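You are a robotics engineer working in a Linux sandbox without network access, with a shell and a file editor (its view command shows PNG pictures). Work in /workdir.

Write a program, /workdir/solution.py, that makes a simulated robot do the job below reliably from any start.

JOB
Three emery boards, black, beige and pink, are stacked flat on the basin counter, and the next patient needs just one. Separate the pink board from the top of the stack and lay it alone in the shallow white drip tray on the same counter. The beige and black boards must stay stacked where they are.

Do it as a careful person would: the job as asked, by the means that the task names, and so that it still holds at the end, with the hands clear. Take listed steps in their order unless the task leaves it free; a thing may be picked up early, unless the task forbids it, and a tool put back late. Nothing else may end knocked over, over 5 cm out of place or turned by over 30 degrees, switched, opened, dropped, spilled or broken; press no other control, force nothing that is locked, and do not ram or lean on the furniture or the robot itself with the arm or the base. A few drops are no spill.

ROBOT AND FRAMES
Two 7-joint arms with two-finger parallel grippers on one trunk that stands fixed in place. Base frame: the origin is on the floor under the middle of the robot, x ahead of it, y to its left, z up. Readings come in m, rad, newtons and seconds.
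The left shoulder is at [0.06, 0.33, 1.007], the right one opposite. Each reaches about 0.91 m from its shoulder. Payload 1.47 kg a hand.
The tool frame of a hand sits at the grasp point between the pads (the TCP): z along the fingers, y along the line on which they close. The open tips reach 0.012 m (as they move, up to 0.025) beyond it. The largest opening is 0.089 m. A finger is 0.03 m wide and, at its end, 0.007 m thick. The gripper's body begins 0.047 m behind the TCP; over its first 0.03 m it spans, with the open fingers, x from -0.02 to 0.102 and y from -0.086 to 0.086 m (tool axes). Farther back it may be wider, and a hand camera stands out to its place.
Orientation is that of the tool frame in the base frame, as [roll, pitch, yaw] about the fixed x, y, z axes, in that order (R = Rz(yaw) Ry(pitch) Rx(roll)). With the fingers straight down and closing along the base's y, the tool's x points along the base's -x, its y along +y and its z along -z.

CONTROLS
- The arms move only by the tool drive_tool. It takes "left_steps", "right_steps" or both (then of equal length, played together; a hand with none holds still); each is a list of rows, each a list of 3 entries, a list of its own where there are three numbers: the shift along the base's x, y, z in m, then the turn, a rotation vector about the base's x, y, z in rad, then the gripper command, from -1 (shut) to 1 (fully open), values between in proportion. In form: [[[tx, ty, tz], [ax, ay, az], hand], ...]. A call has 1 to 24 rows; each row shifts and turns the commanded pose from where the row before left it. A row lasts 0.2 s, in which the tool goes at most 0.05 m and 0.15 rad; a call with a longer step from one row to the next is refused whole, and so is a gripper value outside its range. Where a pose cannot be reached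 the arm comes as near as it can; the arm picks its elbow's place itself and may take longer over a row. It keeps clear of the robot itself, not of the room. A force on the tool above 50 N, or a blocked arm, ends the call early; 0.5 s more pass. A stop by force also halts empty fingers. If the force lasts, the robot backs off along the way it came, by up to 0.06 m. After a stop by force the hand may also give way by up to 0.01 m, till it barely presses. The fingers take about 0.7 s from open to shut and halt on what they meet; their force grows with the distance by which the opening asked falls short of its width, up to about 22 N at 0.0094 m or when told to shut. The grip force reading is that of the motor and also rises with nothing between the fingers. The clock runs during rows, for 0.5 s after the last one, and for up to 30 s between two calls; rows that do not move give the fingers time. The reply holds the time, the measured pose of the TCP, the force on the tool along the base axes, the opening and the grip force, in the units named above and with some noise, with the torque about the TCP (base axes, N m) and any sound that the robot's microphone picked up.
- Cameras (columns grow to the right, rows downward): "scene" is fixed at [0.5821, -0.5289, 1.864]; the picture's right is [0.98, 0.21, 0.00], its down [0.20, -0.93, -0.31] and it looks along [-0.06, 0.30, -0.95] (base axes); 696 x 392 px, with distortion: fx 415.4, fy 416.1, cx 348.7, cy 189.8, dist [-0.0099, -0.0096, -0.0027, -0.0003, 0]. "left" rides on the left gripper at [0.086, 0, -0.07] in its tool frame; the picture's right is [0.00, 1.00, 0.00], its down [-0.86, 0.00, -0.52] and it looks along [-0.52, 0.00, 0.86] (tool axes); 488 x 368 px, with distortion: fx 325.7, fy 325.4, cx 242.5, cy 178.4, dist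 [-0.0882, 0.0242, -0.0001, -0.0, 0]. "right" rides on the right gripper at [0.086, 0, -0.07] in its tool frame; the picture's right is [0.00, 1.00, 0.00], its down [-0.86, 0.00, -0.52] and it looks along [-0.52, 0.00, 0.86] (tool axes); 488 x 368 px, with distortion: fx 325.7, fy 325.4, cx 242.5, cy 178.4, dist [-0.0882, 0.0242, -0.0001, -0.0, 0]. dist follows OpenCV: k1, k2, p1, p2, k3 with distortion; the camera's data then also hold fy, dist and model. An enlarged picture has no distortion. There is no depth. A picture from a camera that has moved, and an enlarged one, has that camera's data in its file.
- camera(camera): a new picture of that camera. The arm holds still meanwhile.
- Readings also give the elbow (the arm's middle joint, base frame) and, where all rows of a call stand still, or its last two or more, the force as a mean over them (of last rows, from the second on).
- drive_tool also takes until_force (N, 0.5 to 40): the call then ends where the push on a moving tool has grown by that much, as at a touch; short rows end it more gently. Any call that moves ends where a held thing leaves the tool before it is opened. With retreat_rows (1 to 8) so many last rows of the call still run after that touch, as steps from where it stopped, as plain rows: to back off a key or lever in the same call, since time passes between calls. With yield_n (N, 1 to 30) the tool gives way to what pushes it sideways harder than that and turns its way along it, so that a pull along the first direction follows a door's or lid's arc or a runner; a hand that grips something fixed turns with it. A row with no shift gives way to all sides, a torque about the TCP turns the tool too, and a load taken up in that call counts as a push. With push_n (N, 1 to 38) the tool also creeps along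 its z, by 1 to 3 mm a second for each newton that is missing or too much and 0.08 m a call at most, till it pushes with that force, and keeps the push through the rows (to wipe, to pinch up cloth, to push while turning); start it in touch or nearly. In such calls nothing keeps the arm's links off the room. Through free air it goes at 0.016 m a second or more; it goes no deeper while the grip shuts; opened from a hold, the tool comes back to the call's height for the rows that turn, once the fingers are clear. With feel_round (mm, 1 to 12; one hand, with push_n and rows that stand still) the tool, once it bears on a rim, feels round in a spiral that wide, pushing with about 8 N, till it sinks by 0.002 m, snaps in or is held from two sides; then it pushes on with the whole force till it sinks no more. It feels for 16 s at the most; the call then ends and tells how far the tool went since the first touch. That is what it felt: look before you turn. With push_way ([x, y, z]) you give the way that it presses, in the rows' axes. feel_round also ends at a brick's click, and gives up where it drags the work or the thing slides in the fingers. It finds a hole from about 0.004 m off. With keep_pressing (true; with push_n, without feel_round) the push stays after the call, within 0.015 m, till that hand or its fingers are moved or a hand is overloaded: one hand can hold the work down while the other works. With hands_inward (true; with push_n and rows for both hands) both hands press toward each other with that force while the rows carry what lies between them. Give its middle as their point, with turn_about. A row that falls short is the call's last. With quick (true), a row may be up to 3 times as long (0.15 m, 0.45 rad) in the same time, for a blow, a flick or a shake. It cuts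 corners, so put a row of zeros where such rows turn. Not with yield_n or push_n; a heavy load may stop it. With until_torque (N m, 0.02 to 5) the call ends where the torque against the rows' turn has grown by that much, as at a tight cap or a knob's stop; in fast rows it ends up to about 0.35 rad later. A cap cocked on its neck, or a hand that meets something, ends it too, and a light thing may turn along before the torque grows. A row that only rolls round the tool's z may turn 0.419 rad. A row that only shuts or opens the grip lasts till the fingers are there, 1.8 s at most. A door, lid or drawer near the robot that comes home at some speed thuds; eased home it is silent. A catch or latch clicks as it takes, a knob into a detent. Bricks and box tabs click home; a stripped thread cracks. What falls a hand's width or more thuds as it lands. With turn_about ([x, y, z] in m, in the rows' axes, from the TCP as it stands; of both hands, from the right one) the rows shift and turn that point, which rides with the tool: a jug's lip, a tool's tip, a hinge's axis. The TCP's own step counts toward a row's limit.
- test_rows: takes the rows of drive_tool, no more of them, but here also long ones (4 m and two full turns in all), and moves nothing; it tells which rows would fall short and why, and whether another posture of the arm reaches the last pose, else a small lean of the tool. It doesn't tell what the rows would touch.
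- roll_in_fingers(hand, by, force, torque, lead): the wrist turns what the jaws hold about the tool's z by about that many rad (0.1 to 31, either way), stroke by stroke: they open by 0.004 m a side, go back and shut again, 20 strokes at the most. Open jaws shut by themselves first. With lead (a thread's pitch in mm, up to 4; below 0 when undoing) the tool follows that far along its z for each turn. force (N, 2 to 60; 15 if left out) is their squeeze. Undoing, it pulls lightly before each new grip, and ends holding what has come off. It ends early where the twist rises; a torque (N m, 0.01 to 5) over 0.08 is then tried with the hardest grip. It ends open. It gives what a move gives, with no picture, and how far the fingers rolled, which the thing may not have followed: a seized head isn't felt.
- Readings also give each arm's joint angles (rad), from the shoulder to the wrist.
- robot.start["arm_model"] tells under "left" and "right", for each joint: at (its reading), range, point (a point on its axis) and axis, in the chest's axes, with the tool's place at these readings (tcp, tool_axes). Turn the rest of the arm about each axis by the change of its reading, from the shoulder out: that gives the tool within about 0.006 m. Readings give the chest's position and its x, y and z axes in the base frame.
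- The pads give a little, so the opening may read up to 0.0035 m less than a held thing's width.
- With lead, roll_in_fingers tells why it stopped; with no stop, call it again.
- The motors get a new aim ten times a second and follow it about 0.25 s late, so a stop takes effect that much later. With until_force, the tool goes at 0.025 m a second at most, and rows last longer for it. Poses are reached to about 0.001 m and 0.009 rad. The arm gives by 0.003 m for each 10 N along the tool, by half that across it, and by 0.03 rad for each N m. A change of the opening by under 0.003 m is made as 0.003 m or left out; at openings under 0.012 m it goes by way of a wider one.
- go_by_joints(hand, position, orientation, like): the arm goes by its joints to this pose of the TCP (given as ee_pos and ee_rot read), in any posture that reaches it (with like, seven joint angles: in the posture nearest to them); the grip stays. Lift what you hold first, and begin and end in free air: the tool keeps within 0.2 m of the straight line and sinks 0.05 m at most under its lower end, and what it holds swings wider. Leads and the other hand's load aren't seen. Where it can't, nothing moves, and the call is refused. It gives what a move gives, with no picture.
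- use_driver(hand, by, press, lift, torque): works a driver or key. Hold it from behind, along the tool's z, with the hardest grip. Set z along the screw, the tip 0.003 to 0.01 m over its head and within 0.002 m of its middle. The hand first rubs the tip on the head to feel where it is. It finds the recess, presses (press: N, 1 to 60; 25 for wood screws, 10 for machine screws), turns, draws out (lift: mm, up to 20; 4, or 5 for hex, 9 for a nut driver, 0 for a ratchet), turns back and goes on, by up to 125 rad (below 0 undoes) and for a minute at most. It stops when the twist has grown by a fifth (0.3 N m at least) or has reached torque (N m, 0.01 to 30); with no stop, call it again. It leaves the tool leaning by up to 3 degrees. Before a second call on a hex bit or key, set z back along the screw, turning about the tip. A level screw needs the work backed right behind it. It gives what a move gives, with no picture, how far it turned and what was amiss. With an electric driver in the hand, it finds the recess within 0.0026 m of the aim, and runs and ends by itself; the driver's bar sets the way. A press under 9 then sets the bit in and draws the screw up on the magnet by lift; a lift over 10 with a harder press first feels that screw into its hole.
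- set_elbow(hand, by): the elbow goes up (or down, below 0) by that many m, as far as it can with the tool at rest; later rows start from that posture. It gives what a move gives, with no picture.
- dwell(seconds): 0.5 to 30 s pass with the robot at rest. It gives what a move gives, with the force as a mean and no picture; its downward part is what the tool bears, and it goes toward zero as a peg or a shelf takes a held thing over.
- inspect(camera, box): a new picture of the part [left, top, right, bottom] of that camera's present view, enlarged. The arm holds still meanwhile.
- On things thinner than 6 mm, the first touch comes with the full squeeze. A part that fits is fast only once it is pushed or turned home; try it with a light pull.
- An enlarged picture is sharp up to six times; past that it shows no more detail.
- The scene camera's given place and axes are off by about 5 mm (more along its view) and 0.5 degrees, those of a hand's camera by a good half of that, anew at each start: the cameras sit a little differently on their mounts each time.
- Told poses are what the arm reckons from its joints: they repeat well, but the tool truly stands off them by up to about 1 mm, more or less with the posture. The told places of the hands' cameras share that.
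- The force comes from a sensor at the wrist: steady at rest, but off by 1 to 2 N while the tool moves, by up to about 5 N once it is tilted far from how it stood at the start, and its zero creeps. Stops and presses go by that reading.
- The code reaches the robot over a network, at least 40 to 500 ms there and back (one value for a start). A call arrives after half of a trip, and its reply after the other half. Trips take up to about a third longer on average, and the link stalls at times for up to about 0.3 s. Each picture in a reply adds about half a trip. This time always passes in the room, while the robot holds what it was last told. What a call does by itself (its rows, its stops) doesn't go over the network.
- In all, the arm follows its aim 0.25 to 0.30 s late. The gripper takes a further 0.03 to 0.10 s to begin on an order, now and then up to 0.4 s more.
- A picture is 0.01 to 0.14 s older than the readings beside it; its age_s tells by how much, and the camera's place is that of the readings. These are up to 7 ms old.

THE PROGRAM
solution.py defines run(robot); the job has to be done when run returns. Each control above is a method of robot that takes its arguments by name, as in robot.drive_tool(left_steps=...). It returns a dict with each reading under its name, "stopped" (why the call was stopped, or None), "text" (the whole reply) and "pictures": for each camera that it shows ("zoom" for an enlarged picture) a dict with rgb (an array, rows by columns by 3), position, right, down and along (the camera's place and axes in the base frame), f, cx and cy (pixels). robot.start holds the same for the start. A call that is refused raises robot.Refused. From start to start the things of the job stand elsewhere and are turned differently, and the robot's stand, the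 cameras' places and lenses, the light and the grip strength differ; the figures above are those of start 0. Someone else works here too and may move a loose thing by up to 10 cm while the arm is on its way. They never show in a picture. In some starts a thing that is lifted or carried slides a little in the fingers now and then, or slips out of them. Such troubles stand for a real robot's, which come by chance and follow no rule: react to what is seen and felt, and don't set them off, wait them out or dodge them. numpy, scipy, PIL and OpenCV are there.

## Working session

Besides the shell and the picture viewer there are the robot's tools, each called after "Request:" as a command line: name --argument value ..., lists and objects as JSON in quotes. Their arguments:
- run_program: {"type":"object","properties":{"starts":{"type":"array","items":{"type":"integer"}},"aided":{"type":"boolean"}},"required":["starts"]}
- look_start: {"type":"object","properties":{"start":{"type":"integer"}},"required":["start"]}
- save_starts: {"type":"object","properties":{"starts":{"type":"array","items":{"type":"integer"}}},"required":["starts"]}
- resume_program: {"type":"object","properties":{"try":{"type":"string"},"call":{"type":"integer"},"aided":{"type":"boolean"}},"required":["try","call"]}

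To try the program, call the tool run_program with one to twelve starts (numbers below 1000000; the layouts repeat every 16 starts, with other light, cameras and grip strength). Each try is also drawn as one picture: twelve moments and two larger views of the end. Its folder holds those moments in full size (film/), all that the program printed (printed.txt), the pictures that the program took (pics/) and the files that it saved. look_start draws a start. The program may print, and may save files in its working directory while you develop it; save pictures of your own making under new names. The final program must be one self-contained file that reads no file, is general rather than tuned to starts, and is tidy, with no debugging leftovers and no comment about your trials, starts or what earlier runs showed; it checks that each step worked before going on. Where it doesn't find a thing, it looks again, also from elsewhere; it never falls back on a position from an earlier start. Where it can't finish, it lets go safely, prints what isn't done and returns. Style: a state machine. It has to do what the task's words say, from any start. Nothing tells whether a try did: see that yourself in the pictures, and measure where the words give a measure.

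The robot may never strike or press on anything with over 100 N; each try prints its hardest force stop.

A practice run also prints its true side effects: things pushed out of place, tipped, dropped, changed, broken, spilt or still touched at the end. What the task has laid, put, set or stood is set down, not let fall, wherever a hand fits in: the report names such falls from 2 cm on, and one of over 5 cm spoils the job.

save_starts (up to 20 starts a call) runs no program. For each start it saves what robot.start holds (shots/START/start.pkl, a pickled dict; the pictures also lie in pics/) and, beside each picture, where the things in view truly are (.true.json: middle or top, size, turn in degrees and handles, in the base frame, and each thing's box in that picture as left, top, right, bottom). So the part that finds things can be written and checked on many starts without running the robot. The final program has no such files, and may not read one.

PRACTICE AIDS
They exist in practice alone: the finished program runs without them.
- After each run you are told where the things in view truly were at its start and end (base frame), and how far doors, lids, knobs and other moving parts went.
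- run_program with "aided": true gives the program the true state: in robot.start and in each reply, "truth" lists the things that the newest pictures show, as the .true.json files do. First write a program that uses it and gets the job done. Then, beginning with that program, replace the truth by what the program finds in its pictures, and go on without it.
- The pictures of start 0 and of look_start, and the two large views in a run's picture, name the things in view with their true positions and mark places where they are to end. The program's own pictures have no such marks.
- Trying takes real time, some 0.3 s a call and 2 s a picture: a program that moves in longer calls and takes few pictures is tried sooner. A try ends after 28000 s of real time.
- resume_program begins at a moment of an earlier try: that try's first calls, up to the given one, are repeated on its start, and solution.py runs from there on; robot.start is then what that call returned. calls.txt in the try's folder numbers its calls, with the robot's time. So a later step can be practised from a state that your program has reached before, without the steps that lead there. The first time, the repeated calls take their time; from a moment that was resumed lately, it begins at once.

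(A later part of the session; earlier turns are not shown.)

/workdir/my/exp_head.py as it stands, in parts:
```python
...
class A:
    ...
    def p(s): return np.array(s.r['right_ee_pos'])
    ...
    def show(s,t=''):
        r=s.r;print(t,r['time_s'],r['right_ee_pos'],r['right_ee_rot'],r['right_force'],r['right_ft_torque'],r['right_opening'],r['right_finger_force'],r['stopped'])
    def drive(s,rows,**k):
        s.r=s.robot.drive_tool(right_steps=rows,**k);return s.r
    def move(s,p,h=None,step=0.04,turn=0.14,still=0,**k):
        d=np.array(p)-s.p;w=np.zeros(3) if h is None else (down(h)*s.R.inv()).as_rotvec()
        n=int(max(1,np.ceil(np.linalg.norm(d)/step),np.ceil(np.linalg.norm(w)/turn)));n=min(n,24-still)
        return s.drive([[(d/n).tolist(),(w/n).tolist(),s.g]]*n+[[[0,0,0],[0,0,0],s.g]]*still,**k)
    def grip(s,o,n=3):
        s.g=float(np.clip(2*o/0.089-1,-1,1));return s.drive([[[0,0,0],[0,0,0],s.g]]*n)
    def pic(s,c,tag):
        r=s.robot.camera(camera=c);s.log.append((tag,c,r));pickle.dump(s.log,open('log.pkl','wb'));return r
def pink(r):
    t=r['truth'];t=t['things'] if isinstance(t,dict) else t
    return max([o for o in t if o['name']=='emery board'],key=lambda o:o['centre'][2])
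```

```bash
cd /workdir; cut -c1-220 runs/002_start0/printed.txt | sed 's/the force on the tool.*//' ; ls runs/002_start0 runs/002_start0/pics; head -20 runs/002_start0/calls.txt | cut -c1-200
```

```text
[{'name': 'emery board', 'centre': [0.56, -0.16, 0.941], 'size': [0.17, 0.02, 0.004], 'yaw': -90.0, 'tilt': 0, 'foot_top_z': [0.939, 0.943]}, {'name': 'drip mat', 'top': [0.626, -0.445, 0.934], 'size': [0.238, 0.158], 'y
time_s: 3.1
left_ee_pos: [0.3188, -0.0319, 1.194]
left_ee_rot: [3.141, 0.0, -3.141]
left_force: [-0.1, -0.2, 0.2]
left_ft_torque: [0.01, -0.01, -0.01]
left_opening: 0.0888
left_finger_force: 0.1
left_joint angles: [0.953, -0.019, -0.003, 1.403, 0.0, 1.758, -2.19]
left_elbow: [0.087, 0.2921, 1.3011]
right_ee_pos: [0.5598, -0.1793, 1.1013]
right_ee_rot: [3.138, 0.0, -1.571]
right_force: [0.2, -0.5, 0.2]
right_ft_torque: [0.05, 0.02, 0.01]
right_opening: 0.0888
right_finger_force: 0.1
right_joint angles: [-0.663, 0.36, 1.208, 1.436, -0.333, 1.574, 2.093]
right_elbow: [0.185, -0.366, 1.2751]
right joints allow a turn about the tool's z of: [1.047, -5.585]
chest position: [-0.0, -0.0001, 1.0069]
chest axes: [[1.0, 0.0001, 0.0001], [-0.0001, 1.0, 0.0], [-0.0001, 0.0, 1.0]] dict_keys(['stopped', 'text', 'time_s', 'left_ee_pos', 'left_ee_rot', 'left_force', 'left_ft_torque', 'left_opening', 'left_finger_force', 'le
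 5.5 [0.5598, -0.1796, 1.0208] [-3.14, 0.0, -1.573] [0.5, -0.3, 0.2] [0.04, 0.07, -0.01] 0.0888 0.0 None
taken dict_keys(['stopped', 'text', 'taken', 'truth', 'pictures'])
grip 7.9 [0.5598, -0.1797, 1.0209] [-3.138, 0.0, -1.573] [0.5, -0.3, 0.0] [0.04, 0.08, 0.0] 0.0 17.9 None
above 9.3 [0.5603, -0.2796, 0.9636] [-3.138, 0.002, -1.571] [0.2, -0.2, -0.2] [0.03, 0.02, 0.01] 0.0 18.1 None
touch 12.6 [0.5605, -0.2803, 0.9555] [-3.138, 0.0, -1.573] [0.0, -0.5, 0.4] [0.07, 0.02, 0.01] 0.0 18.0 stopped in row 12 (right hand): 
time_s: 12.6
left_ee_pos: [0.3189, -0.0318, 1.194]
left_ee_rot: [3.141, 0.0, -3.141]
left_force: [-0.2, 0.0, 0.1]
left_ft_torque: [0.0, -0.03, 0.0]
left_opening: 0.0888
left_finger_force: 0.1
left_joint angles: [0.953, -0.019, -0.003, 1.403, 0.0, 1.758, -2.19]
left_elbow: [0.087, 0.2921, 1.3011]
right_ee_pos: [0.5605, -0.2803, 0.9555]
right_ee_rot: [-3.138, 0.0, -1.573]
right_force: [0.0, -0.5, 0.4]
right_ft_torque: [0.07, 0.02, 0.01]
right_opening: 0.0
right_finger_force: 18.0
right_joint angles: [-1.011, 0.3, 1.215, 1.925, -0.312, 1.126, 1.899]
right_elbow: [0.1569, -0.392, 1.2821]
right joints allow a turn about the tool's z of: [1.222, -5.411]
chest position: [0.0001, -0.0001, 1.0069]
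chest axes: [[1.0, 0.0, 0.0], [0.0, 1.0, 0.0], [0.0, 0.0, 1.0]]
stopped in row 12 (right hand): 
dwell 13.8 [0.5605, -0.2803, 0.9555] [-3.138, 0.0, -1.573] [0.2, -0.4, 0.2] [0.06, 0.03, 0.01] 0.0 17.5 None
  up 15.5 [0.5605, -0.2803, 0.9555] [-3.138, 0.0, -1.573] [0.1, -0.4, 0.3] [0.05, 0.01, 0.01] 0.0 18.1 None
  up 17.4 [0.5606, -0.2804, 0.9565] [-3.138, 0.0, -1.573] [0.3, -0.2, 0.4] [0.02, 0.02, 0.0] 0.0 17.9 None
  up 19.0 [0.5605, -0.2804, 0.9564] [-3.138, 0.0, -1.573] [0.3, -0.2, 0.3] [0.02, 0.03, 0.0] 0.0 18.0 None
grip 21.7 [0.5597, -0.2799, 0.9704] [3.137, -0.002, -1.564] [0.0, -0.7, 0.2] [0.1, -0.01, 0.01] 0.0101 0.0 None
above 22.7 [0.5598, -0.2799, 0.9644] [-3.138, 0.0, -1.573] [0.3, -0.2, 0.4] [0.03, 0.04, 0.01] 0.0101 0.0 None
touch 25.6 [0.5604, -0.28, 0.9561] [-3.138, 0.0, -1.573] [0.1, -0.5, 0.5] [0.07, 0.03, 0.02] 0.0101 0.0 stopped in row 11 (right hand): 
dwell 26.9 [0.5604, -0.28, 0.9561] [-3.136, 0.0, -1.573] [0.3, -0.5, 0.3] [0.07, 0.03, 0.02] 0.0101 0.0 None
  up 28.6 [0.5605, -0.28, 0.9561] [-3.136, 0.0, -1.573] [0.1, -0.5, 0.3] [0.08, 0.0, 0.01] 0.0101 0.0 None
  up 30.2 [0.5604, -0.2801, 0.9572] [-3.136, 0.0, -1.573] [-0.1, -0.4, 0.1] [0.05, -0.01, 0.01] 0.0101 0.0 None
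  up 31.9 [0.5604, -0.2801, 0.9572] [-3.136, 0.0, -1.573] [0.0, -0.4, 0.2] [0.05, 0.0, 0.01] 0.0101 0.1 None
grip 34.5 [0.5597, -0.2799, 0.9705] [3.134, 0.002, -1.571] [-0.1, -0.5, 0.2] [0.08, -0.01, 0.0] 0.016 0.0 None
above 35.6 [0.5598, -0.2798, 0.9638] [-3.14, 0.003, -1.571] [0.0, -0.3, 0.0] [0.04, 0.0, 0.01] 0.016 0.0 None
touch 38.2 [0.5604, -0.2798, 0.9564] [-3.14, 0.003, -1.571] [-0.1, 0.0, 0.2] [-0.01, 0.0, 0.01] 0.016 0.0 stopped in row 9 (right hand): 
dwell 39.6 [0.5606, -0.2797, 0.9564] [-3.14, 0.003, -1.571] [0.0, -0.1, 0.0] [0.01, 0.01, 0.01] 0.016 0.1 None
  up 41.2 [0.5606, -0.2797, 0.9564] [-3.14, 0.003, -1.571] [0.1, 0.0, 0.1] [-0.01, 0.02, 0.01] 0.016 0.0 None
  up 42.9 [0.5598, -0.2801, 0.9574] [-3.14, 0.003, -1.571] [0.4, -0.2, 0.0] [0.02, 0.07, 0.01] 0.016 0.1 None
  up 44.5 [0.5598, -0.2801, 0.9574] [-3.14, 0.003, -1.571] [0.3, -0.1, 0.0] [-0.01, 0.05, 0.01] 0.016 0.0 None
grip 46.9 [0.5603, -0.2802, 0.9698] [-3.138, -0.005, -1.571] [0.6, -0.3, 0.4] [0.03, 0.09, 0.01] 0.0199 0.0 None
above 47.9 [0.5596, -0.2797, 0.9638] [-3.14, 0.003, -1.571] [0.4, -0.6, 0.2] [0.09, 0.06, 0.01] 0.0199 0.0 None
touch 50.7 [0.5602, -0.2798, 0.9562] [-3.14, 0.003, -1.571] [0.2, -0.4, 0.7] [0.06, 0.04, 0.02] 0.0199 0.1 stopped in row 10 (right hand): 
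dwell 51.9 [0.5603, -0.2798, 0.9562] [-3.14, 0.003, -1.571] [0.4, -0.5, 0.5] [0.07, 0.06, 0.02] 0.0199 0.1 None
  up 53.5 [0.5603, -0.2798, 0.9562] [-3.14, 0.003, -1.571] [0.4, -0.5, 0.5] [0.06, 0.06, 0.02] 0.0199 0.1 None
  up 55.2 [0.5604, -0.2798, 0.9575] [-3.14, 0.003, -1.571] [0.1, -0.7, 0.3] [0.09, 0.02, 0.01] 0.0199 0.1 None
  up 57.0 [0.5604, -0.2798, 0.9575] [-3.14, 0.003, -1.571] [0.1, -0.6, 0.5] [0.09, 0.02, 0.0] 0.0199 0.0 None
grip 60.1 [0.5596, -0.28, 0.9701] [3.136, 0.002, -1.572] [0.3, -0.3, -0.1] [0.04, 0.04, 0.0] 0.03 0.1 None
above 61.2 [0.5597, -0.2798, 0.9638] [-3.136, -0.005, -1.573] [0.3, -0.2, -0.1] [0.02, 0.05, 0.01] 0.03 0.1 None
touch 64.0 [0.56, -0.2804, 0.9562] [-3.136, -0.005, -1.573] [0.2, -0.6, 0.7] [0.08, 0.03, 0.01] 0.03 0.0 stopped in row 10 (right hand): 
dwell 65.3 [0.56, -0.2804, 0.9562] [-3.136, -0.005, -1.573] [0.1, -0.5, 0.3] [0.06, 0.03, 0.01] 0.03 0.0 None
  up 66.9 [0.56, -0.2804, 0.9562] [-3.136, -0.005, -1.573] [0.1, -0.5, 0.5] [0.06, 0.03, 0.01] 0.03 0.0 None
  up 68.5 [0.5602, -0.2801, 0.9569] [-3.136, -0.005, -1.573] [-0.2, -0.5, 0.2] [0.07, -0.02, 0.01] 0.03 0.1 None
  up 70.2 [0.5602, -0.2801, 0.9569] [-3.136, -0.005, -1.573] [-0.2, -0.4, 0.3] [0.05, -0.02, 0.01] 0.03 0.1 None
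grip 73.0 [0.5601, -0.2799, 0.9703] [3.138, 0.002, -1.566] [0.2, -0.5, -0.1] [0.08, 0.02, 0.0] 0.04 0.1 None
above 74.0 [0.5591, -0.28, 0.9637] [3.14, 0.002, -1.574] [0.4, -0.7, 0.1] [0.09, 0.05, 0.0] 0.04 0.1 None
touch 77.2 [0.5601, -0.2797, 0.9555] [3.14, 0.002, -1.574] [-0.4, -0.6, 0.8] [0.07, -0.01, 0.0] 0.04 0.1 stopped in row 12 (right hand): 
dwell 78.5 [0.5602, -0.2796, 0.9555] [3.14, 0.002, -1.574] [-0.2, -0.8, 0.6] [0.08, -0.02, 0.0] 0.04 0.1 None
  up 80.1 [0.5602, -0.2796, 0.9555] [3.14, 0.002, -1.574] [-0.2, -0.8, 0.5] [0.07, -0.03, -0.01] 0.04 0.0 None
  up 81.7 [0.5592, -0.2798, 0.9562] [3.14, 0.002, -1.574] [0.3, -0.4, 0.0] [0.05, 0.04, -0.01] 0.04 0.1 None
  up 83.3 [0.5592, -0.2798, 0.9562] [3.14, 0.002, -1.574] [0.3, -0.5, 0.0] [0.07, 0.04, -0.01] 0.04 0.1 None
time_s: 87.9
left_ee_pos: [0.3189, -0.0318, 1.194]
left_ee_rot: [3.141, 0.0, -3.141]
left_force: [-0.4, -0.3, -0.1]
left_mean force: [-0.25, -0.16, -0.16]
left_ft_torque: [0.03, -0.05, 0.01]
left_opening: 0.0888
left_finger_force: 0.0
left_joint angles: [0.953, -0.019, -0.003, 1.403, 0.0, 1.758, -2.19]
left_elbow: [0.087, 0.2921, 1.3011]
right_ee_pos: [0.56, -0.16, 0.9858]
right_ee_rot: [-3.141, -0.005, -1.573]
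right_force: [-0.1, -0.7, 0.0]
right_mean force: [-0.04, -0.61, 0.06]
right_ft_torque: [0.1, -0.01, 0.01]
right_opening: 0.0339
right_finger_force: 0.0
right_joint angles: [-0.641, 0.37, 1.131, 1.747, -0.358, 1.253, 2.152]
right_elbow: [0.19, -0.368, 1.272]
right joints allow a turn about the tool's z of: [1.047, -5.585]
chest position: [0.0001, -0.0001, 1.0069]
chest axes: [[1.0, 0.0, 0.0], [0.0, 1.0, 0.0], [0.0, 0.0, 1.0]]
runs/002_start0:
calls.txt
film
film.png
log.pkl
pics
printed.txt
solution.py

runs/002_start0/pics:
000_left.json
000_left.png
000_right.json
000_right.png
000_scene.json
000_scene.png
002_right.json
002_right.png
003_scene.json
003_scene.png
005_right.json
005_right.png
046_right.json
046_right.png
070_right.json
070_right.png
071_scene.json
071_scene.png
1 3.1 s drive_tool
2 3.4 s camera
3 3.9 s camera
4 5.5 s drive_tool
5 5.8 s camera
6 7.9 s drive_tool
7 9.3 s drive_tool
8 12.6 s drive_tool
9 13.8 s dwell
10 15.5 s drive_tool
11 17.4 s drive_tool
12 19.0 s drive_tool
13 20.0 s drive_tool
14 21.7 s drive_tool
15 22.7 s drive_tool
16 25.6 s drive_tool
17 26.9 s dwell
18 28.6 s drive_tool
19 30.2 s drive_tool
20 31.9 s drive_tool
```

View /workdir/runs/002_start0/film.png

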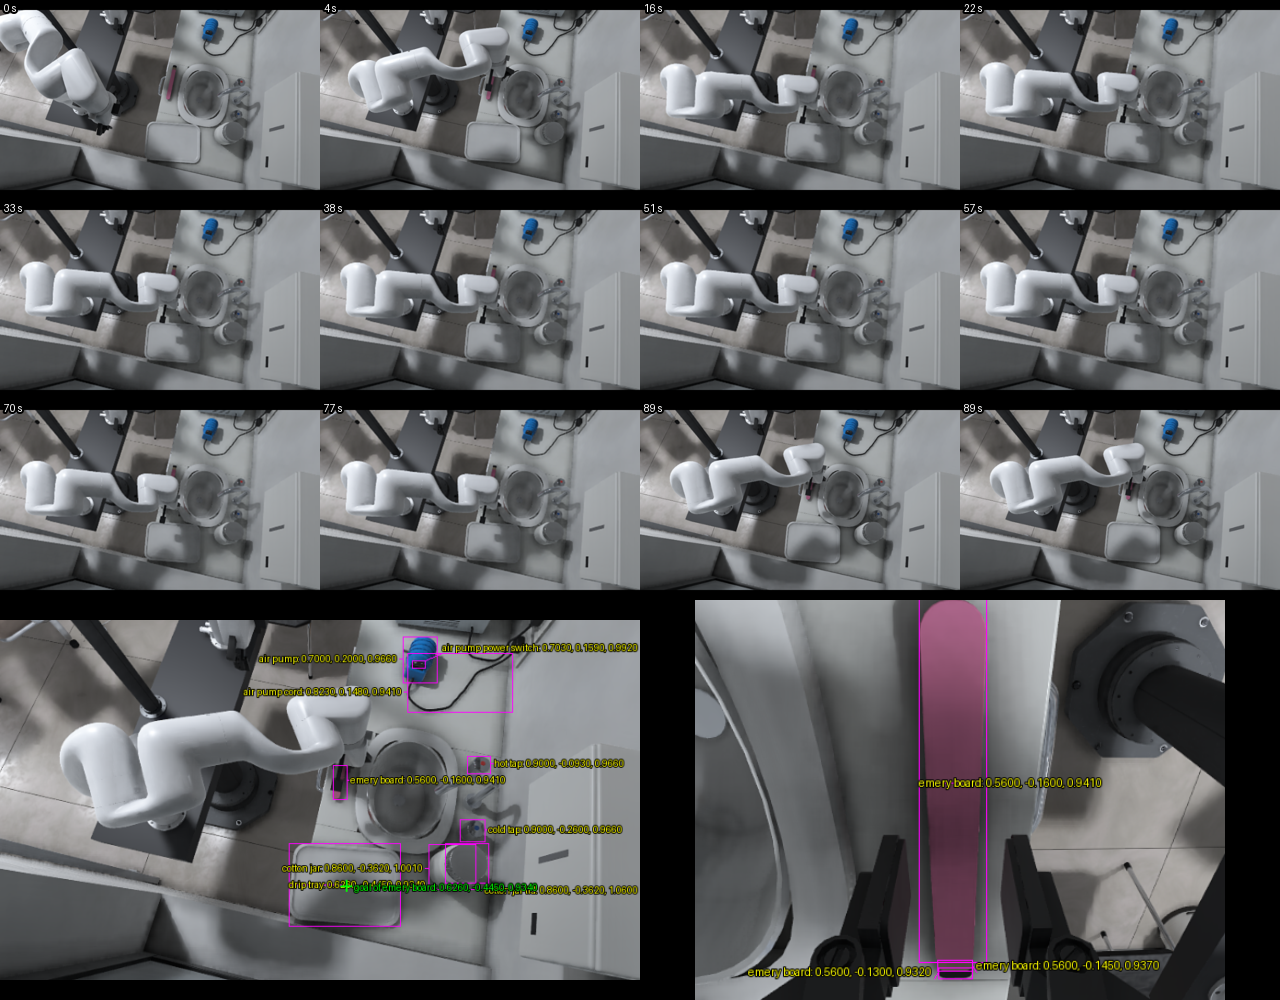

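```bash
cd /workdir; sed -i "s/r\['right_force'\],/r.get('right_mean force',r['right_force']),/; s/r\['stopped'\])/str(r['stopped'])[:90])/" my/exp_head.py; cat my/exp_head.py - > solution.py <<'E'
def run(robot):
    a=A(robot);Z=[0,0,0]
    c=np.array(pink(robot.start)['centre']);H=-np.pi/2
    mat=[o for o in robot.start['truth'] if o['name']=='drip mat'][0]
    a.move(c+[0,-0.02,0.16],H);print(a.r.keys(),a.r['pictures'].keys())
    spot=c+[0.0,-0.12,0]
    for o,sp,z0 in [(0.0,spot,0.93),(0.008,spot,0.93),(0.02,spot,0.93),(0.03,spot,0.93),(0.04,spot,0.93),(0.008,c,0.943)]:
        a.move([sp[0],sp[1],0.99],H)
        a.grip(o);a.show('grip')
        a.move([sp[0],sp[1],z0+0.034],H,still=3);a.show('above')
        a.move([sp[0],sp[1],z0+0.015],step=0.001,until_force=3);a.show('touch')
        for i in range(7):
            a.drive([[[0,0,-0.0005],Z,a.g]]+[[Z,Z,a.g]]*4);a.show('  dn')
        a.move([sp[0],sp[1],0.99],H)
    a.grip(0.034)
    a.move([c[0],c[1],0.9432+0.025-0.0032],H,step=0.005,still=3);a.show('at');a.pic('right','at')
    a.grip(0.012);a.show('grip');a.pic('right','grip')
    a.move(a.p+[0,0,0.012],H,step=0.003,still=3);a.show('lift');print(a.pic('right','lift')['truth'])
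    z=a.p[2]
    a.move([c[0],mat['top'][1]+0.06,z],H,step=0.015);a.show('carry');print(a.pic('right','carry')['truth']);a.pic('scene','carry')
    h=np.pi+np.radians((mat['yaw']+90)%180-90)
    a.move([*mat['top'][:2],z],h,step=0.015,turn=0.1);a.show('carry');print(a.r['text']);print(a.pic('right','tray')['truth']);a.pic('scene','tray')
    a.move([*mat['top'][:2],0.955],step=0.001,until_force=2);a.show('down');print(a.pic('right','down')['truth'])
    a.grip(0.034);a.show('open')
    a.move(a.p+[0,0,0.15],h,step=0.02);print(a.pic('right','end')['truth']);a.pic('scene','end')
E
```

```text
(no output)
```

Request:
run_program --starts '[0]' --aided true

```text
start 0: the program ran to its end; ended at 163 s after 92 calls; force stops 0; side effects: none; picture: runs/003_start0/film.png
truly, at the start (base frame, m): emery board middle [0.56, -0.16, 0.941], turned -90.0 degrees; drip mat top [0.626, -0.445, 0.934], turned 8.0 degrees; drip tray middle [0.626, -0.445, 0.934], turned 8.0 degrees; emery board middle [0.56, -0.13, 0.932], turned -90.0 degrees; emery board middle [0.56, -0.145, 0.937], turned -90.0 degrees
truly, at the end (base frame, m): emery board middle [0.625, -0.445, 0.936], turned -172.0 degrees; drip mat top [0.626, -0.445, 0.934], turned 8.0 degrees; drip tray middle [0.626, -0.445, 0.934], turned 8.0 degrees; cotton jar lid middle [0.86, -0.362, 1.06], turned -90.0 degrees; cotton jar middle [0.86, -0.362, 1.001], turned -90.0 degrees; emery board middle [0.56, -0.145, 0.937], turned -90.0 degrees; cold tap middle [0.9, -0.26, 0.966], turned to 0.0 degrees (shut 0.0, open 120.0); emery board middle [0.56, -0.13, 0.932], turned -90.0 degrees; towel dispenser cover middle [0.888, -0.398, 1.403], turned to -0.0 degrees (shut 0.0, open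 92.0)
truly, parts that move: cold tap turns from 0 (shut) to 120 (open) degrees: 0 at the start, 0 to 0 on the way, 0 at the end; hot tap turns from 0 (shut) to 120 (open) degrees: 0 at the start, 0 to 0 on the way, 0 at the end; air pump power switch turns from -10 (shut) to 10 (open) degrees: -10 at the start, -10 to -10 on the way, -10 at the end; towel dispenser cover turns from 0 (shut) to 92 (open) degrees: -0 at the start, -0 to -0 on the way, -0 at the end
, 0.008], 'yaw': 8.0, 'tilt': 0, 'foot_top_z': [0.93, 0.938]}, {'name': 'cotton jar', 'centre': [0.86, -0.362, 1.001], 'size': [0.092, 0.092, 0.143], 'yaw': -90.0, 'tilt': 0, 'foot_top_z': [0.93, 1.073]}, {'name': 'cotton jar lid', 'centre': [0.86, -0.362, 1.06], 'size': [0.079, 0.078, 0.032], 'yaw': -90.0, 'tilt': 0, 'foot_top_z': [1.044, 1.076]}, {'name': 'emery board', 'centre': [0.56, -0.145, 0.937], 'size': [0.17, 0.02, 0.004], 'yaw': -90.0, 'tilt': 0, 'foot_top_z': [0.934, 0.939]}, {'name': 'emery board', 'centre': [0.56, -0.13, 0.932], 'size': [0.17, 0.02, 0.004], 'yaw': -90.0, 'tilt': 0, 'foot_top_z': [0.93, 0.934]}, {'name': 'cold tap', 'centre': [0.9, -0.26, 0.966], 'handles': [[0.9, -0.26, 0.97]], 'moves': 'turns', 'axis': [0.0, 0.0, 1.0], 'pivot': [0.9, -0.26, 0.95], 'now': 0.0, 'shut_open': [0.0, 120.0]}, {'name': 'hot tap', 'centre': [0.9, -0.093, 0.966], 'handles': [[0.9, -0.093, 0.97]], 'moves': 'turns', 'axis': [0.0, 0.0, 1.0], 'pivot': [0.9, -0.093, 0.95], 'now': 0.0, 'shut_open': [0.0, 120.0]}]
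open 159.7 [0.6259, -0.4448, 0.9605] [-3.14, 0.002, -3.006] [-0.04, -0.8, 0.1] [0.12, 0.0, 0.0] 0.0339 0.1 None
[{'name': 'emery board', 'centre': [0.625, -0.445, 0.936], 'size': [0.17, 0.02, 0.004], 'yaw': -172.0, 'tilt': 0, 'foot_top_z': [0.934, 0.938]}, {'name': 'drip mat', 'top': [0.626, -0.445, 0.934], 'size': [0.238, 0.158], 'yaw': 8.0}, {'name': 'drip tray', 'centre': [0.626, -0.445, 0.934], 'size': [0.25, 0.17, 0.008], 'yaw': 8.0, 'tilt': 0, 'foot_top_z': [0.93, 0.938]}, {'name': 'cotton jar lid', 'centre': [0.86, -0.362, 1.06], 'size': [0.079, 0.078, 0.032], 'yaw': -90.0, 'tilt': 0, 'foot_top_z': [1.044, 1.076]}, {'name': 'cotton jar', 'centre': [0.86, -0.362, 1.001], 'size': [0.092, 0.092, 0.143], 'yaw': -90.0, 'tilt': 0, 'foot_top_z': [0.93, 1.073]}, {'name': 'emery board', 'centre': [0.56, -0.145, 0.937], 'size': [0.17, 0.02, 0.004], 'yaw': -90.0, 'tilt': 0, 'foot_top_z': [0.934, 0.939]}, {'name': 'cold tap', 'centre': [0.9, -0.26, 0.966], 'handles': [[0.9, -0.26, 0.97]], 'moves': 'turns', 'axis': [0.0, 0.0, 1.0], 'pivot': [0.9, -0.26, 0.95], 'now': 0.0, 'shut_open': [0.0, 120.0]}, {'name': 'emery board', 'centre': [0.56, -0.13, 0.932], 'size': [0.17, 0.02, 0.004], 'yaw': -90.0, 'tilt': 0, 'foot_top_z': [0.93, 0.934]}, {'name': 'towel dispenser cover', 'centre': [0.888, -0.398, 1.403], 'handles': [[0.862, -0.398, 1.312]], 'moves': 'turns', 'axis': [0.0, 1.0, 0.0], 'pivot': [0.966, -0.398, 1.46], 'now': -0.0, 'shut_open': [0.0, 92.0]}]
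```

```bash
cd /workdir; head -1 runs/003_start0/printed.txt; cut -c1-170 runs/003_start0/printed.txt | sed 's/the force on the tool.*//' | grep -v '^left_'; cd my; cat > sheet.py <<'E'
import sys,glob,cv2,numpy as np
fs=sorted(glob.glob(f'/workdir/runs/{sys.argv[1]}*/pics/*.png'))[3:]
if len(sys.argv)>2: fs=fs[int(sys.argv[2]):int(sys.argv[3])]
ims=[]
for f in fs:
    im=cv2.imread(f);s=min(488/im.shape[1],368/im.shape[0]);im=cv2.resize(im,None,fx=s,fy=s)
    o=np.zeros((368,488,3),np.uint8);o[:im.shape[0],:im.shape[1]]=im
    cv2.putText(o,f.split('/')[-1][:-4],(5,20),0,0.6,(0,255,255),2);ims.append(o)
while len(ims)%4: ims.append(np.zeros_like(ims[0]))
o=np.vstack([np.hstack(ims[i:i+4]) for i in range(0,len(ims),4)])
cv2.imwrite('/workdir/my/sheet.png',cv2.resize(o,None,fx=.8,fy=.8,interpolation=cv2.INTER_AREA))
E
python3 sheet.py 003
```

```text
dict_keys(['stopped', 'text', 'time_s', 'left_ee_pos', 'left_ee_rot', 'left_force', 'left_ft_torque', 'left_opening', 'left_finger_force', 'left_joint angles', 'left_elbow', 'right_ee_pos', 'right_ee_rot', 'right_force', 'right_ft_torque', 'right_opening', 'right_finger_force', 'right_joint angles', 'right_elbow', "right joints allow a turn about the tool's z of", 'chest position', 'chest axes', 'truth', 'pictures']) dict_keys([])
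dict_keys(['stopped', 'text', 'time_s', 'left_ee_pos', 'left_ee_rot', 'left_force', 'left_ft_torque', 'left_opening', 'left_finger_force', 'left_joint angles', 'left_elbo
grip 6.8 [0.5602, -0.2797, 0.99] [3.141, 0.0, -1.573] [0.11, -0.24, 0.01] [0.04, 0.01, 0.01] 0.0 18.2 None
above 8.4 [0.5596, -0.2798, 0.9642] [3.141, 0.0, -1.573] [0.46, -0.24, -0.25] [0.02, 0.04, 0.01] 0.0 18.1 None
touch 11.5 [0.5603, -0.2798, 0.9553] [3.141, 0.0, -1.573] [0.2, -0.3, 0.2] [0.05, 0.06, 0.01] 0.0 18.3 stopped in row 11 (right hand): 
  dn 13.3 [0.5603, -0.2798, 0.9553] [3.141, 0.0, -1.573] [0.37, -0.37, -0.19] [0.06, 0.06, 0.01] 0.0 17.8 None
  dn 15.2 [0.5604, -0.2798, 0.9553] [3.141, 0.0, -1.573] [0.21, -0.56, 2.19] [0.06, 0.06, 0.02] 0.0 17.7 None
  dn 17.1 [0.5604, -0.2798, 0.9553] [3.141, 0.0, -1.573] [0.25, -0.54, 2.33] [0.07, 0.04, 0.02] 0.0 17.7 None
  dn 18.9 [0.5605, -0.2798, 0.9553] [3.141, 0.0, -1.573] [-1.17, -0.86, 4.57] [0.07, 0.07, 0.02] 0.0 18.0 None
  dn 20.7 [0.5605, -0.2798, 0.9553] [3.141, 0.0, -1.573] [-1.18, -0.87, 4.64] [0.07, 0.06, 0.03] 0.0 18.2 None
  dn 22.6 [0.5605, -0.2798, 0.9553] [3.141, 0.0, -1.573] [-2.2, -1.1, 6.73] [0.07, 0.09, 0.04] 0.0 18.2 None
  dn 24.4 [0.5605, -0.2798, 0.9553] [3.141, 0.0, -1.573] [-2.19, -1.08, 6.72] [0.07, 0.09, 0.02] 0.0 18.1 None
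grip 28.2 [0.5604, -0.2801, 0.9901] [-3.142, 0.002, -1.573] [0.42, -0.4, 0.14] [0.06, 0.05, 0.01] 0.0081 0.1 None
above 29.9 [0.5594, -0.2802, 0.9648] [-3.138, -0.007, -1.573] [0.27, -0.38, -0.19] [0.04, 0.0, 0.01] 0.0081 0.0 None
touch 32.7 [0.5602, -0.2803, 0.9563] [-3.138, -0.005, -1.573] [0.4, -0.6, 0.6] [0.08, 0.07, 0.0] 0.0081 0.1 stopped in row 11 (right hand): 
  dn 34.5 [0.5603, -0.2803, 0.9563] [-3.138, -0.007, -1.573] [0.33, -0.53, 0.47] [0.09, 0.06, 0.0] 0.0081 0.1 None
  dn 36.4 [0.5603, -0.2803, 0.9563] [-3.138, -0.005, -1.573] [-0.09, -0.81, 2.85] [0.11, 0.09, 0.02] 0.0081 0.6 None
  dn 38.2 [0.5603, -0.2803, 0.9563] [-3.138, -0.005, -1.573] [-0.07, -0.83, 2.91] [0.12, 0.11, 0.01] 0.0081 0.0 None
  dn 40.1 [0.5604, -0.2803, 0.9562] [-3.138, -0.005, -1.573] [-1.21, -1.17, 5.06] [0.15, 0.11, 0.02] 0.0081 0.3 None
  dn 41.9 [0.5604, -0.2803, 0.9562] [-3.138, -0.005, -1.573] [-1.23, -1.15, 5.06] [0.14, 0.12, 0.02] 0.0081 0.4 None
  dn 43.9 [0.5604, -0.2804, 0.9562] [-3.138, -0.002, -1.571] [-2.25, -1.47, 7.09] [0.16, 0.15, 0.03] 0.0081 0.1 None
  dn 45.7 [0.5604, -0.2804, 0.9562] [-3.138, -0.002, -1.571] [-2.3, -1.45, 7.14] [0.17, 0.16, 0.03] 0.0081 0.1 None
grip 49.4 [0.5601, -0.2796, 0.9909] [-3.14, -0.002, -1.571] [0.28, -0.59, 0.04] [0.07, 0.03, 0.01] 0.0199 0.2 None
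above 51.0 [0.5597, -0.2793, 0.9636] [-3.14, -0.002, -1.571] [0.53, -0.43, -0.39] [0.06, 0.04, 0.01] 0.0199 0.1 None
touch 53.8 [0.5602, -0.2798, 0.9564] [-3.14, -0.002, -1.571] [0.0, -0.3, 0.3] [0.03, 0.01, 0.01] 0.0199 0.1 stopped in row 10 (right hand): 
  dn 55.7 [0.5603, -0.2797, 0.9564] [-3.14, -0.002, -1.571] [0.1, -0.33, 0.19] [0.05, 0.0, 0.01] 0.0199 0.0 None
  dn 57.5 [0.5604, -0.2797, 0.9563] [-3.14, -0.002, -1.571] [-0.08, -0.59, 2.63] [0.05, 0.02, 0.02] 0.0196 0.1 None
  dn 59.4 [0.5604, -0.2797, 0.9563] [-3.14, -0.002, -1.571] [0.03, -0.63, 2.76] [0.07, -0.01, 0.01] 0.0196 0.0 None
  dn 61.2 [0.5605, -0.2797, 0.9563] [-3.14, 0.0, -1.571] [-1.26, -0.86, 4.95] [0.08, 0.03, 0.02] 0.0199 0.1 None
  dn 63.1 [0.5605, -0.2797, 0.9563] [-3.14, 0.0, -1.571] [-1.32, -0.87, 4.95] [0.07, 0.04, 0.0] 0.0199 0.0 None
  dn 64.9 [0.5606, -0.2797, 0.9563] [-3.14, 0.0, -1.571] [-2.07, -0.99, 6.94] [0.09, 0.08, 0.01] 0.0199 0.3 None
  dn 66.7 [0.5606, -0.2797, 0.9563] [-3.14, 0.0, -1.571] [-2.08, -0.99, 6.88] [0.08, 0.07, 0.02] 0.0199 0.2 None
grip 70.5 [0.5602, -0.2786, 0.9901] [3.14, 0.0, -1.571] [0.09, -0.73, 0.09] [0.1, 0.02, 0.01] 0.03 0.1 None
above 72.1 [0.5599, -0.2802, 0.964] [3.14, 0.0, -1.571] [0.05, -0.55, -0.43] [0.07, -0.02, 0.01] 0.03 0.1 None
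touch 75.2 [0.5607, -0.2799, 0.956] [3.14, 0.0, -1.571] [0.2, -0.2, 0.3] [0.03, 0.05, 0.01] 0.03 0.0 stopped in row 12 (right hand): 
  dn 77.1 [0.5608, -0.2799, 0.956] [3.14, 0.0, -1.571] [0.22, -0.28, 0.38] [0.03, 0.03, 0.0] 0.03 0.0 None
  dn 78.9 [0.5603, -0.2799, 0.9559] [-3.14, 0.0, -1.571] [1.35, 0.11, 2.37] [0.04, -0.07, 0.01] 0.0305 0.9 None
  dn 80.7 [0.5602, -0.28, 0.9559] [-3.14, 0.0, -1.571] [1.58, 0.18, 2.71] [0.04, -0.07, 0.0] 0.0305 1.1 None
  dn 82.6 [0.5604, -0.2799, 0.9559] [-3.14, 0.0, -1.571] [-0.35, -0.42, 5.19] [0.05, -0.06, 0.02] 0.03 0.2 None
  dn 84.5 [0.5605, -0.2799, 0.9559] [-3.14, 0.0, -1.571] [-0.36, -0.44, 5.16] [0.05, -0.06, 0.0] 0.03 0.2 None
  dn 86.3 [0.5606, -0.2799, 0.9558] [-3.142, 0.0, -1.571] [-1.35, -0.64, 7.07] [0.04, -0.01, 0.01] 0.0305 1.3 None
  dn 88.2 [0.5606, -0.2799, 0.9558] [-3.142, 0.0, -1.571] [-1.39, -0.65, 7.09] [0.05, -0.01, 0.01] 0.0305 0.8 None
grip 92.1 [0.5606, -0.2809, 0.99] [3.14, 0.0, -1.571] [-0.05, -0.45, -0.04] [0.06, -0.01, 0.01] 0.04 0.0 None
above 93.7 [0.5601, -0.2796, 0.9637] [-3.138, 0.002, -1.571] [0.14, -0.56, -0.13] [0.07, -0.03, 0.0] 0.04 0.0 None
touch 96.9 [0.56, -0.2794, 0.9554] [-3.14, 0.002, -1.571] [0.4, -0.4, 0.6] [0.06, 0.04, 0.0] 0.04 0.0 stopped in row 12 (right hand): 
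  dn 98.7 [0.56, -0.2795, 0.9554] [-3.138, 0.002, -1.571] [0.09, -0.49, 0.21] [0.08, 0.04, 0.0] 0.04 0.1 None
  dn 100.5 [0.5601, -0.2794, 0.9554] [-3.138, 0.0, -1.571] [0.02, -0.65, 2.47] [0.03, 0.04, 0.0] 0.04 0.0 None
  dn 102.3 [0.5601, -0.2794, 0.9554] [-3.138, 0.0, -1.571] [0.1, -0.64, 2.65] [0.04, 0.03, 0.0] 0.04 1.2 None
  dn 104.2 [0.5602, -0.2794, 0.9554] [-3.138, 0.0, -1.571] [-0.89, -0.94, 4.72] [0.04, 0.05, 0.01] 0.0403 0.4 None
  dn 106.0 [0.5602, -0.2794, 0.9554] [-3.138, 0.0, -1.571] [-0.91, -0.95, 4.72] [0.03, 0.07, 0.0] 0.0403 0.8 None
  dn 107.9 [0.5602, -0.2794, 0.9554] [-3.14, 0.0, -1.571] [-1.92, -1.16, 6.73] [0.05, 0.06, 0.0] 0.0403 0.6 None
  dn 109.8 [0.5602, -0.2794, 0.9554] [-3.14, 0.0, -1.571] [-1.92, -1.18, 6.75] [0.04, 0.08, 0.0] 0.0403 0.6 None
grip 114.2 [0.5599, -0.1592, 0.9898] [-3.141, 0.002, -1.566] [0.05, -0.54, 0.03] [0.07, 0.02, 0.0] 0.0081 0.0 None
above 116.0 [0.5597, -0.1599, 0.9766] [-3.141, 0.002, -1.566] [-0.04, -0.44, 0.17] [0.07, -0.01, 0.01] 0.0081 0.1 None
touch 119.0 [0.5602, -0.1598, 0.9692] [-3.141, 0.002, -1.566] [-0.1, -0.6, 1.3] [0.11, -0.01, 0.0] 0.0081 0.0 stopped in row 11 (right hand): 
  dn 120.9 [0.5602, -0.1598, 0.969] [-3.141, 0.002, -1.566] [-0.11, -0.7, 2.35] [0.12, 0.02, -0.01] 0.0081 0.0 None
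  dn 122.7 [0.5602, -0.1598, 0.969] [-3.141, 0.002, -1.566] [-0.1, -0.69, 2.62] [0.13, 0.0, -0.01] 0.0081 0.1 None
  dn 124.7 [0.5605, -0.1596, 0.9688] [-3.141, 0.003, -1.566] [-0.37, -0.79, 4.22] [0.12, 0.01, 0.0] 0.0081 0.0 None
  dn 126.6 [0.5605, -0.1596, 0.9688] [-3.14, 0.003, -1.566] [-0.14, -0.66, 4.23] [0.11, 0.0, -0.01] 0.0081 0.1 None
  dn 128.5 [0.5605, -0.1596, 0.9688] [-3.14, 0.003, -1.566] [-0.13, -0.66, 4.21] [0.12, 0.02, -0.01] 0.0081 0.0 None
  dn 130.4 [0.5603, -0.1598, 0.9687] [-3.14, 0.003, -1.566] [0.02, -0.42, 5.62] [0.11, 0.09, 0.01] 0.0081 0.1 None
  dn 132.2 [0.5607, -0.1594, 0.9688] [-3.14, 0.003, -1.566] [-0.1, -0.74, 5.94] [0.13, 0.04, -0.01] 0.0081 0.1 None
at 137.6 [0.5611, -0.1603, 0.965] [-3.14, 0.004, -1.574] [-0.09, -0.64, 0.16] [0.09, -0.02, 0.0] 0.0339 0.1 None
grip 140.1 [0.5612, -0.1603, 0.9651] [-3.14, 0.004, -1.574] [-0.17, -0.68, 0.26] [0.1, -0.03, 0.0] 0.0199 22.0 None
lift 143.1 [0.5604, -0.1606, 0.9774] [-3.14, 0.004, -1.574] [-0.32, -0.8, 0.28] [0.12, -0.04, 0.0] 0.0199 22.2 None
[{'name': 'emery board', 'centre': [0.56, -0.161, 0.953], 'size': [0.17, 0.02, 0.004], 'yaw': -90.0, 'tilt': 0, 'foot_top_z': [0.951, 0.956]}, {'name': 'drip mat', 'top':
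carry 147.4 [0.5608, -0.3848, 0.9771] [3.138, -0.009, -1.565] [0.0, -0.5, 0.4] [0.07, 0.01, 0.0] 0.0199 21.7 None
[{'name': 'emery board', 'centre': [0.56, -0.385, 0.953], 'size': [0.17, 0.02, 0.004], 'yaw': -89.0, 'tilt': 1, 'foot_top_z': [0.95, 0.956]}, {'name': 'drip mat', 'top': 
carry 152.1 [0.6251, -0.4447, 0.9771] [-3.14, 0.002, -3.008] [0.2, -0.5, 0.2] [0.08, 0.03, 0.0] 0.0199 21.5 None
time_s: 152.1
right_ee_pos: [0.6251, -0.4447, 0.9771]
right_ee_rot: [-3.14, 0.002, -3.008]
right_force: [0.2, -0.5, 0.2]
right_ft_torque: [0.08, 0.03, 0.0]
right_opening: 0.0199
right_finger_force: 21.5
right_joint angles: [-0.759, 0.438, 0.702, 1.543, -0.293, 1.265, 2.991]
right_elbow: [0.2001, -0.4161, 1.2549]
right joints allow a turn about the tool's z of: [0.175, -6.283]
chest position: [0.0001, -0.0001, 1.0069]
chest axes: [[1.0, 0.0, 0.0], [0.0, 1.0, 0.0], [0.0, 0.0, 1.0]]
[{'name': 'emery board', 'centre': [0.624, -0.445, 0.953], 'size': [0.17, 0.02, 0.004], 'yaw': -172.0, 'tilt': 0, 'foot_top_z': [0.95, 0.956]}, {'name': 'drip mat', 'top'
down 157.7 [0.6258, -0.4448, 0.9605] [-3.14, 0.002, -3.006] [-0.2, -0.7, 0.3] [0.12, 0.01, 0.0] 0.0199 21.5 stopped in row 20 (right hand): 
[{'name': 'emery board', 'centre': [0.625, -0.445, 0.937], 'size': [0.17, 0.02, 0.004], 'yaw': -172.0, 'tilt': 0, 'foot_top_z': [0.934, 0.939]}, {'name': 'drip mat', 'top
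open 159.7 [0.6259, -0.4448, 0.9605] [-3.14, 0.002, -3.006] [-0.04, -0.8, 0.1] [0.12, 0.0, 0.0] 0.0339 0.1 None
[{'name': 'emery board', 'centre': [0.625, -0.445, 0.936], 'size': [0.17, 0.02, 0.004], 'yaw': -172.0, 'tilt': 0, 'foot_top_z': [0.934, 0.938]}, {'name': 'drip mat', 'top
```

View /workdir/my/sheet.png

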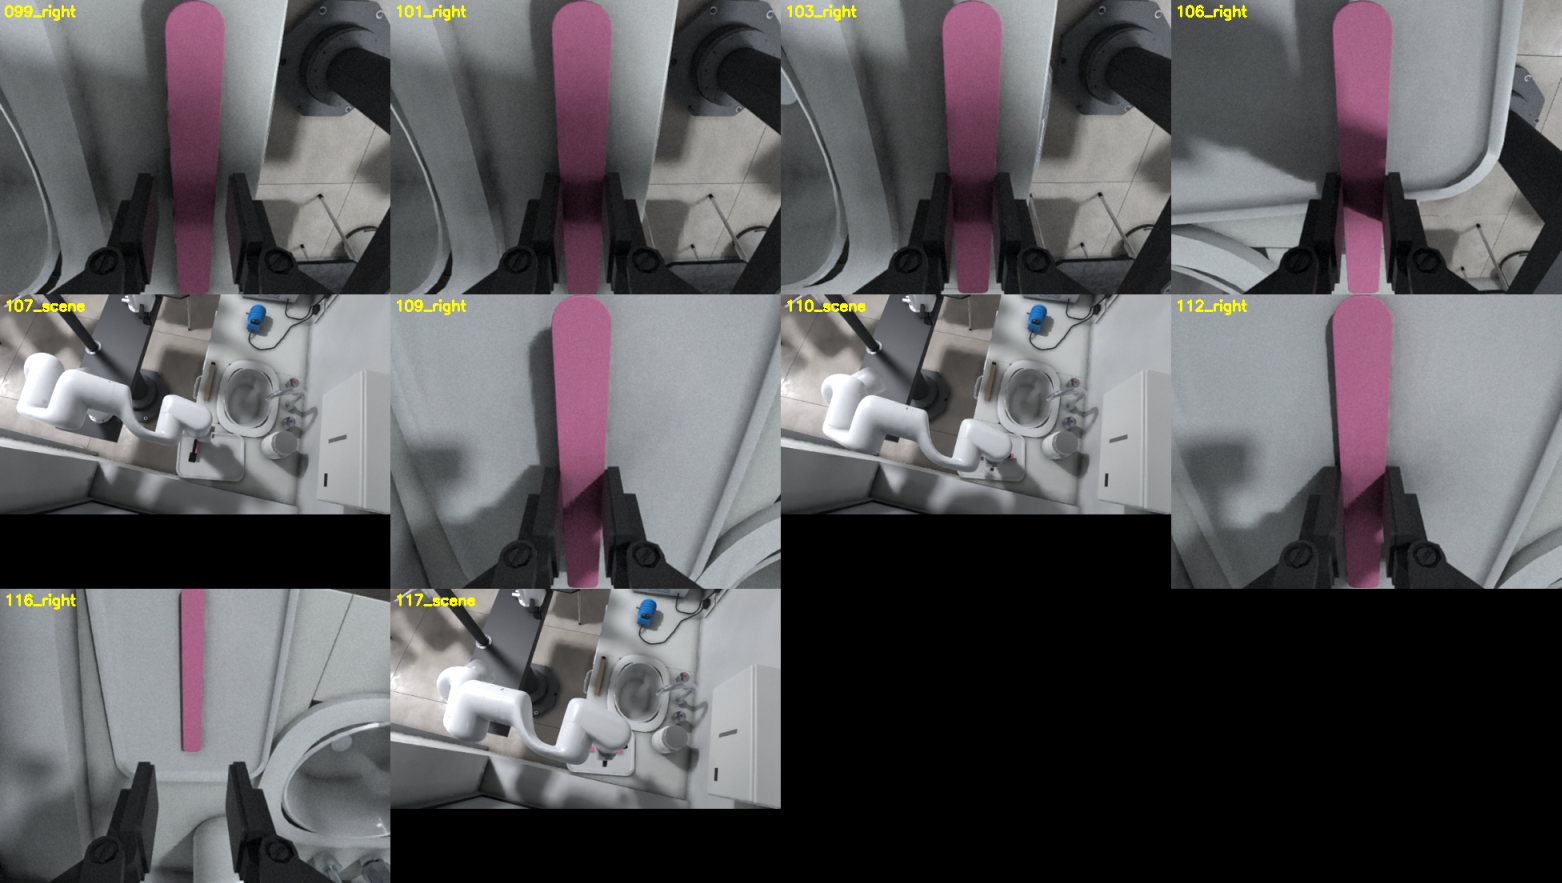

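```bash
cd /workdir; cat my/exp_head.py - > solution.py <<'E'
def boards(r): return [(o['centre'],o['yaw'],o['tilt']) for o in r['truth'] if o['name']=='emery board']
def run(robot):
    a=A(robot);Z=[0,0,0]
    c=np.array(pink(robot.start)['centre']);H=-np.pi/2
    mat=[o for o in robot.start['truth'] if o['name']=='drip mat'][0]
    a.move(c+[0,-0.04,0.12],H);a.pic('right','look')
    a.grip(0.008)
    a.move(c+[0.062,0,0.04],H);a.move(c+[0.062,0,0.01],step=0.0013,until_force=3);a.show('rim')
    a.move(a.p+[0,0,0.03],H)
    a.move(c+[0,-0.12,0.04],H);a.move(c+[0,-0.12,0.01],step=0.0013,until_force=3);a.show('counter')
    a.move(a.p+[0,0,0.03],H)
    d=np.array([*mat['top'][:2],0.975])-a.p
    for t in (70,80,90,100,110):
        r=robot.test_rows(right_steps=[[(d/16).tolist(),[0,0,-np.radians(t)/16],a.g]]*16);print(t,{k:v for k,v in r.items() if k!='truth'})
    a.grip(0.036);a.move(c+[0,-0.01,0.045],H);a.pic('right','hover')
    a.grip(0.008);a.move(c+[0,0,0.036],H);a.move(c+[0,0,0.02],step=0.001,until_force=2.5);a.show('top');top=a.p[2];a.pic('right','touch')
    a.move(a.p+[0,0,0.004],H)
    for depth in (1.2,1.8,2.4,3,3.6,4.2,4.8,5.4):
        a.grip(0.032)
        for i in range(4):
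            a.move([c[0],c[1],top-depth/1000],H,step=0.005,still=1)
            if abs(top-a.p[2]-depth/1000)<0.0003: break
        z=a.p[2]
        a.grip(0.008);a.show('grip depth %.1f'%((top-z)*1000))
        a.move(a.p+[0,0,0.008],step=0.003);a.move(a.p+[0,-0.03,0],step=0.01);print(boards(a.pic('left','lift')))
        a.move([c[0],c[1],a.p[2]],step=0.01);a.move([c[0],c[1],z-0.003],step=0.001,until_force=2);a.show('back')
        a.grip(0.032);a.move([c[0],c[1],top+0.004])
E
```

```text
(no output)
```

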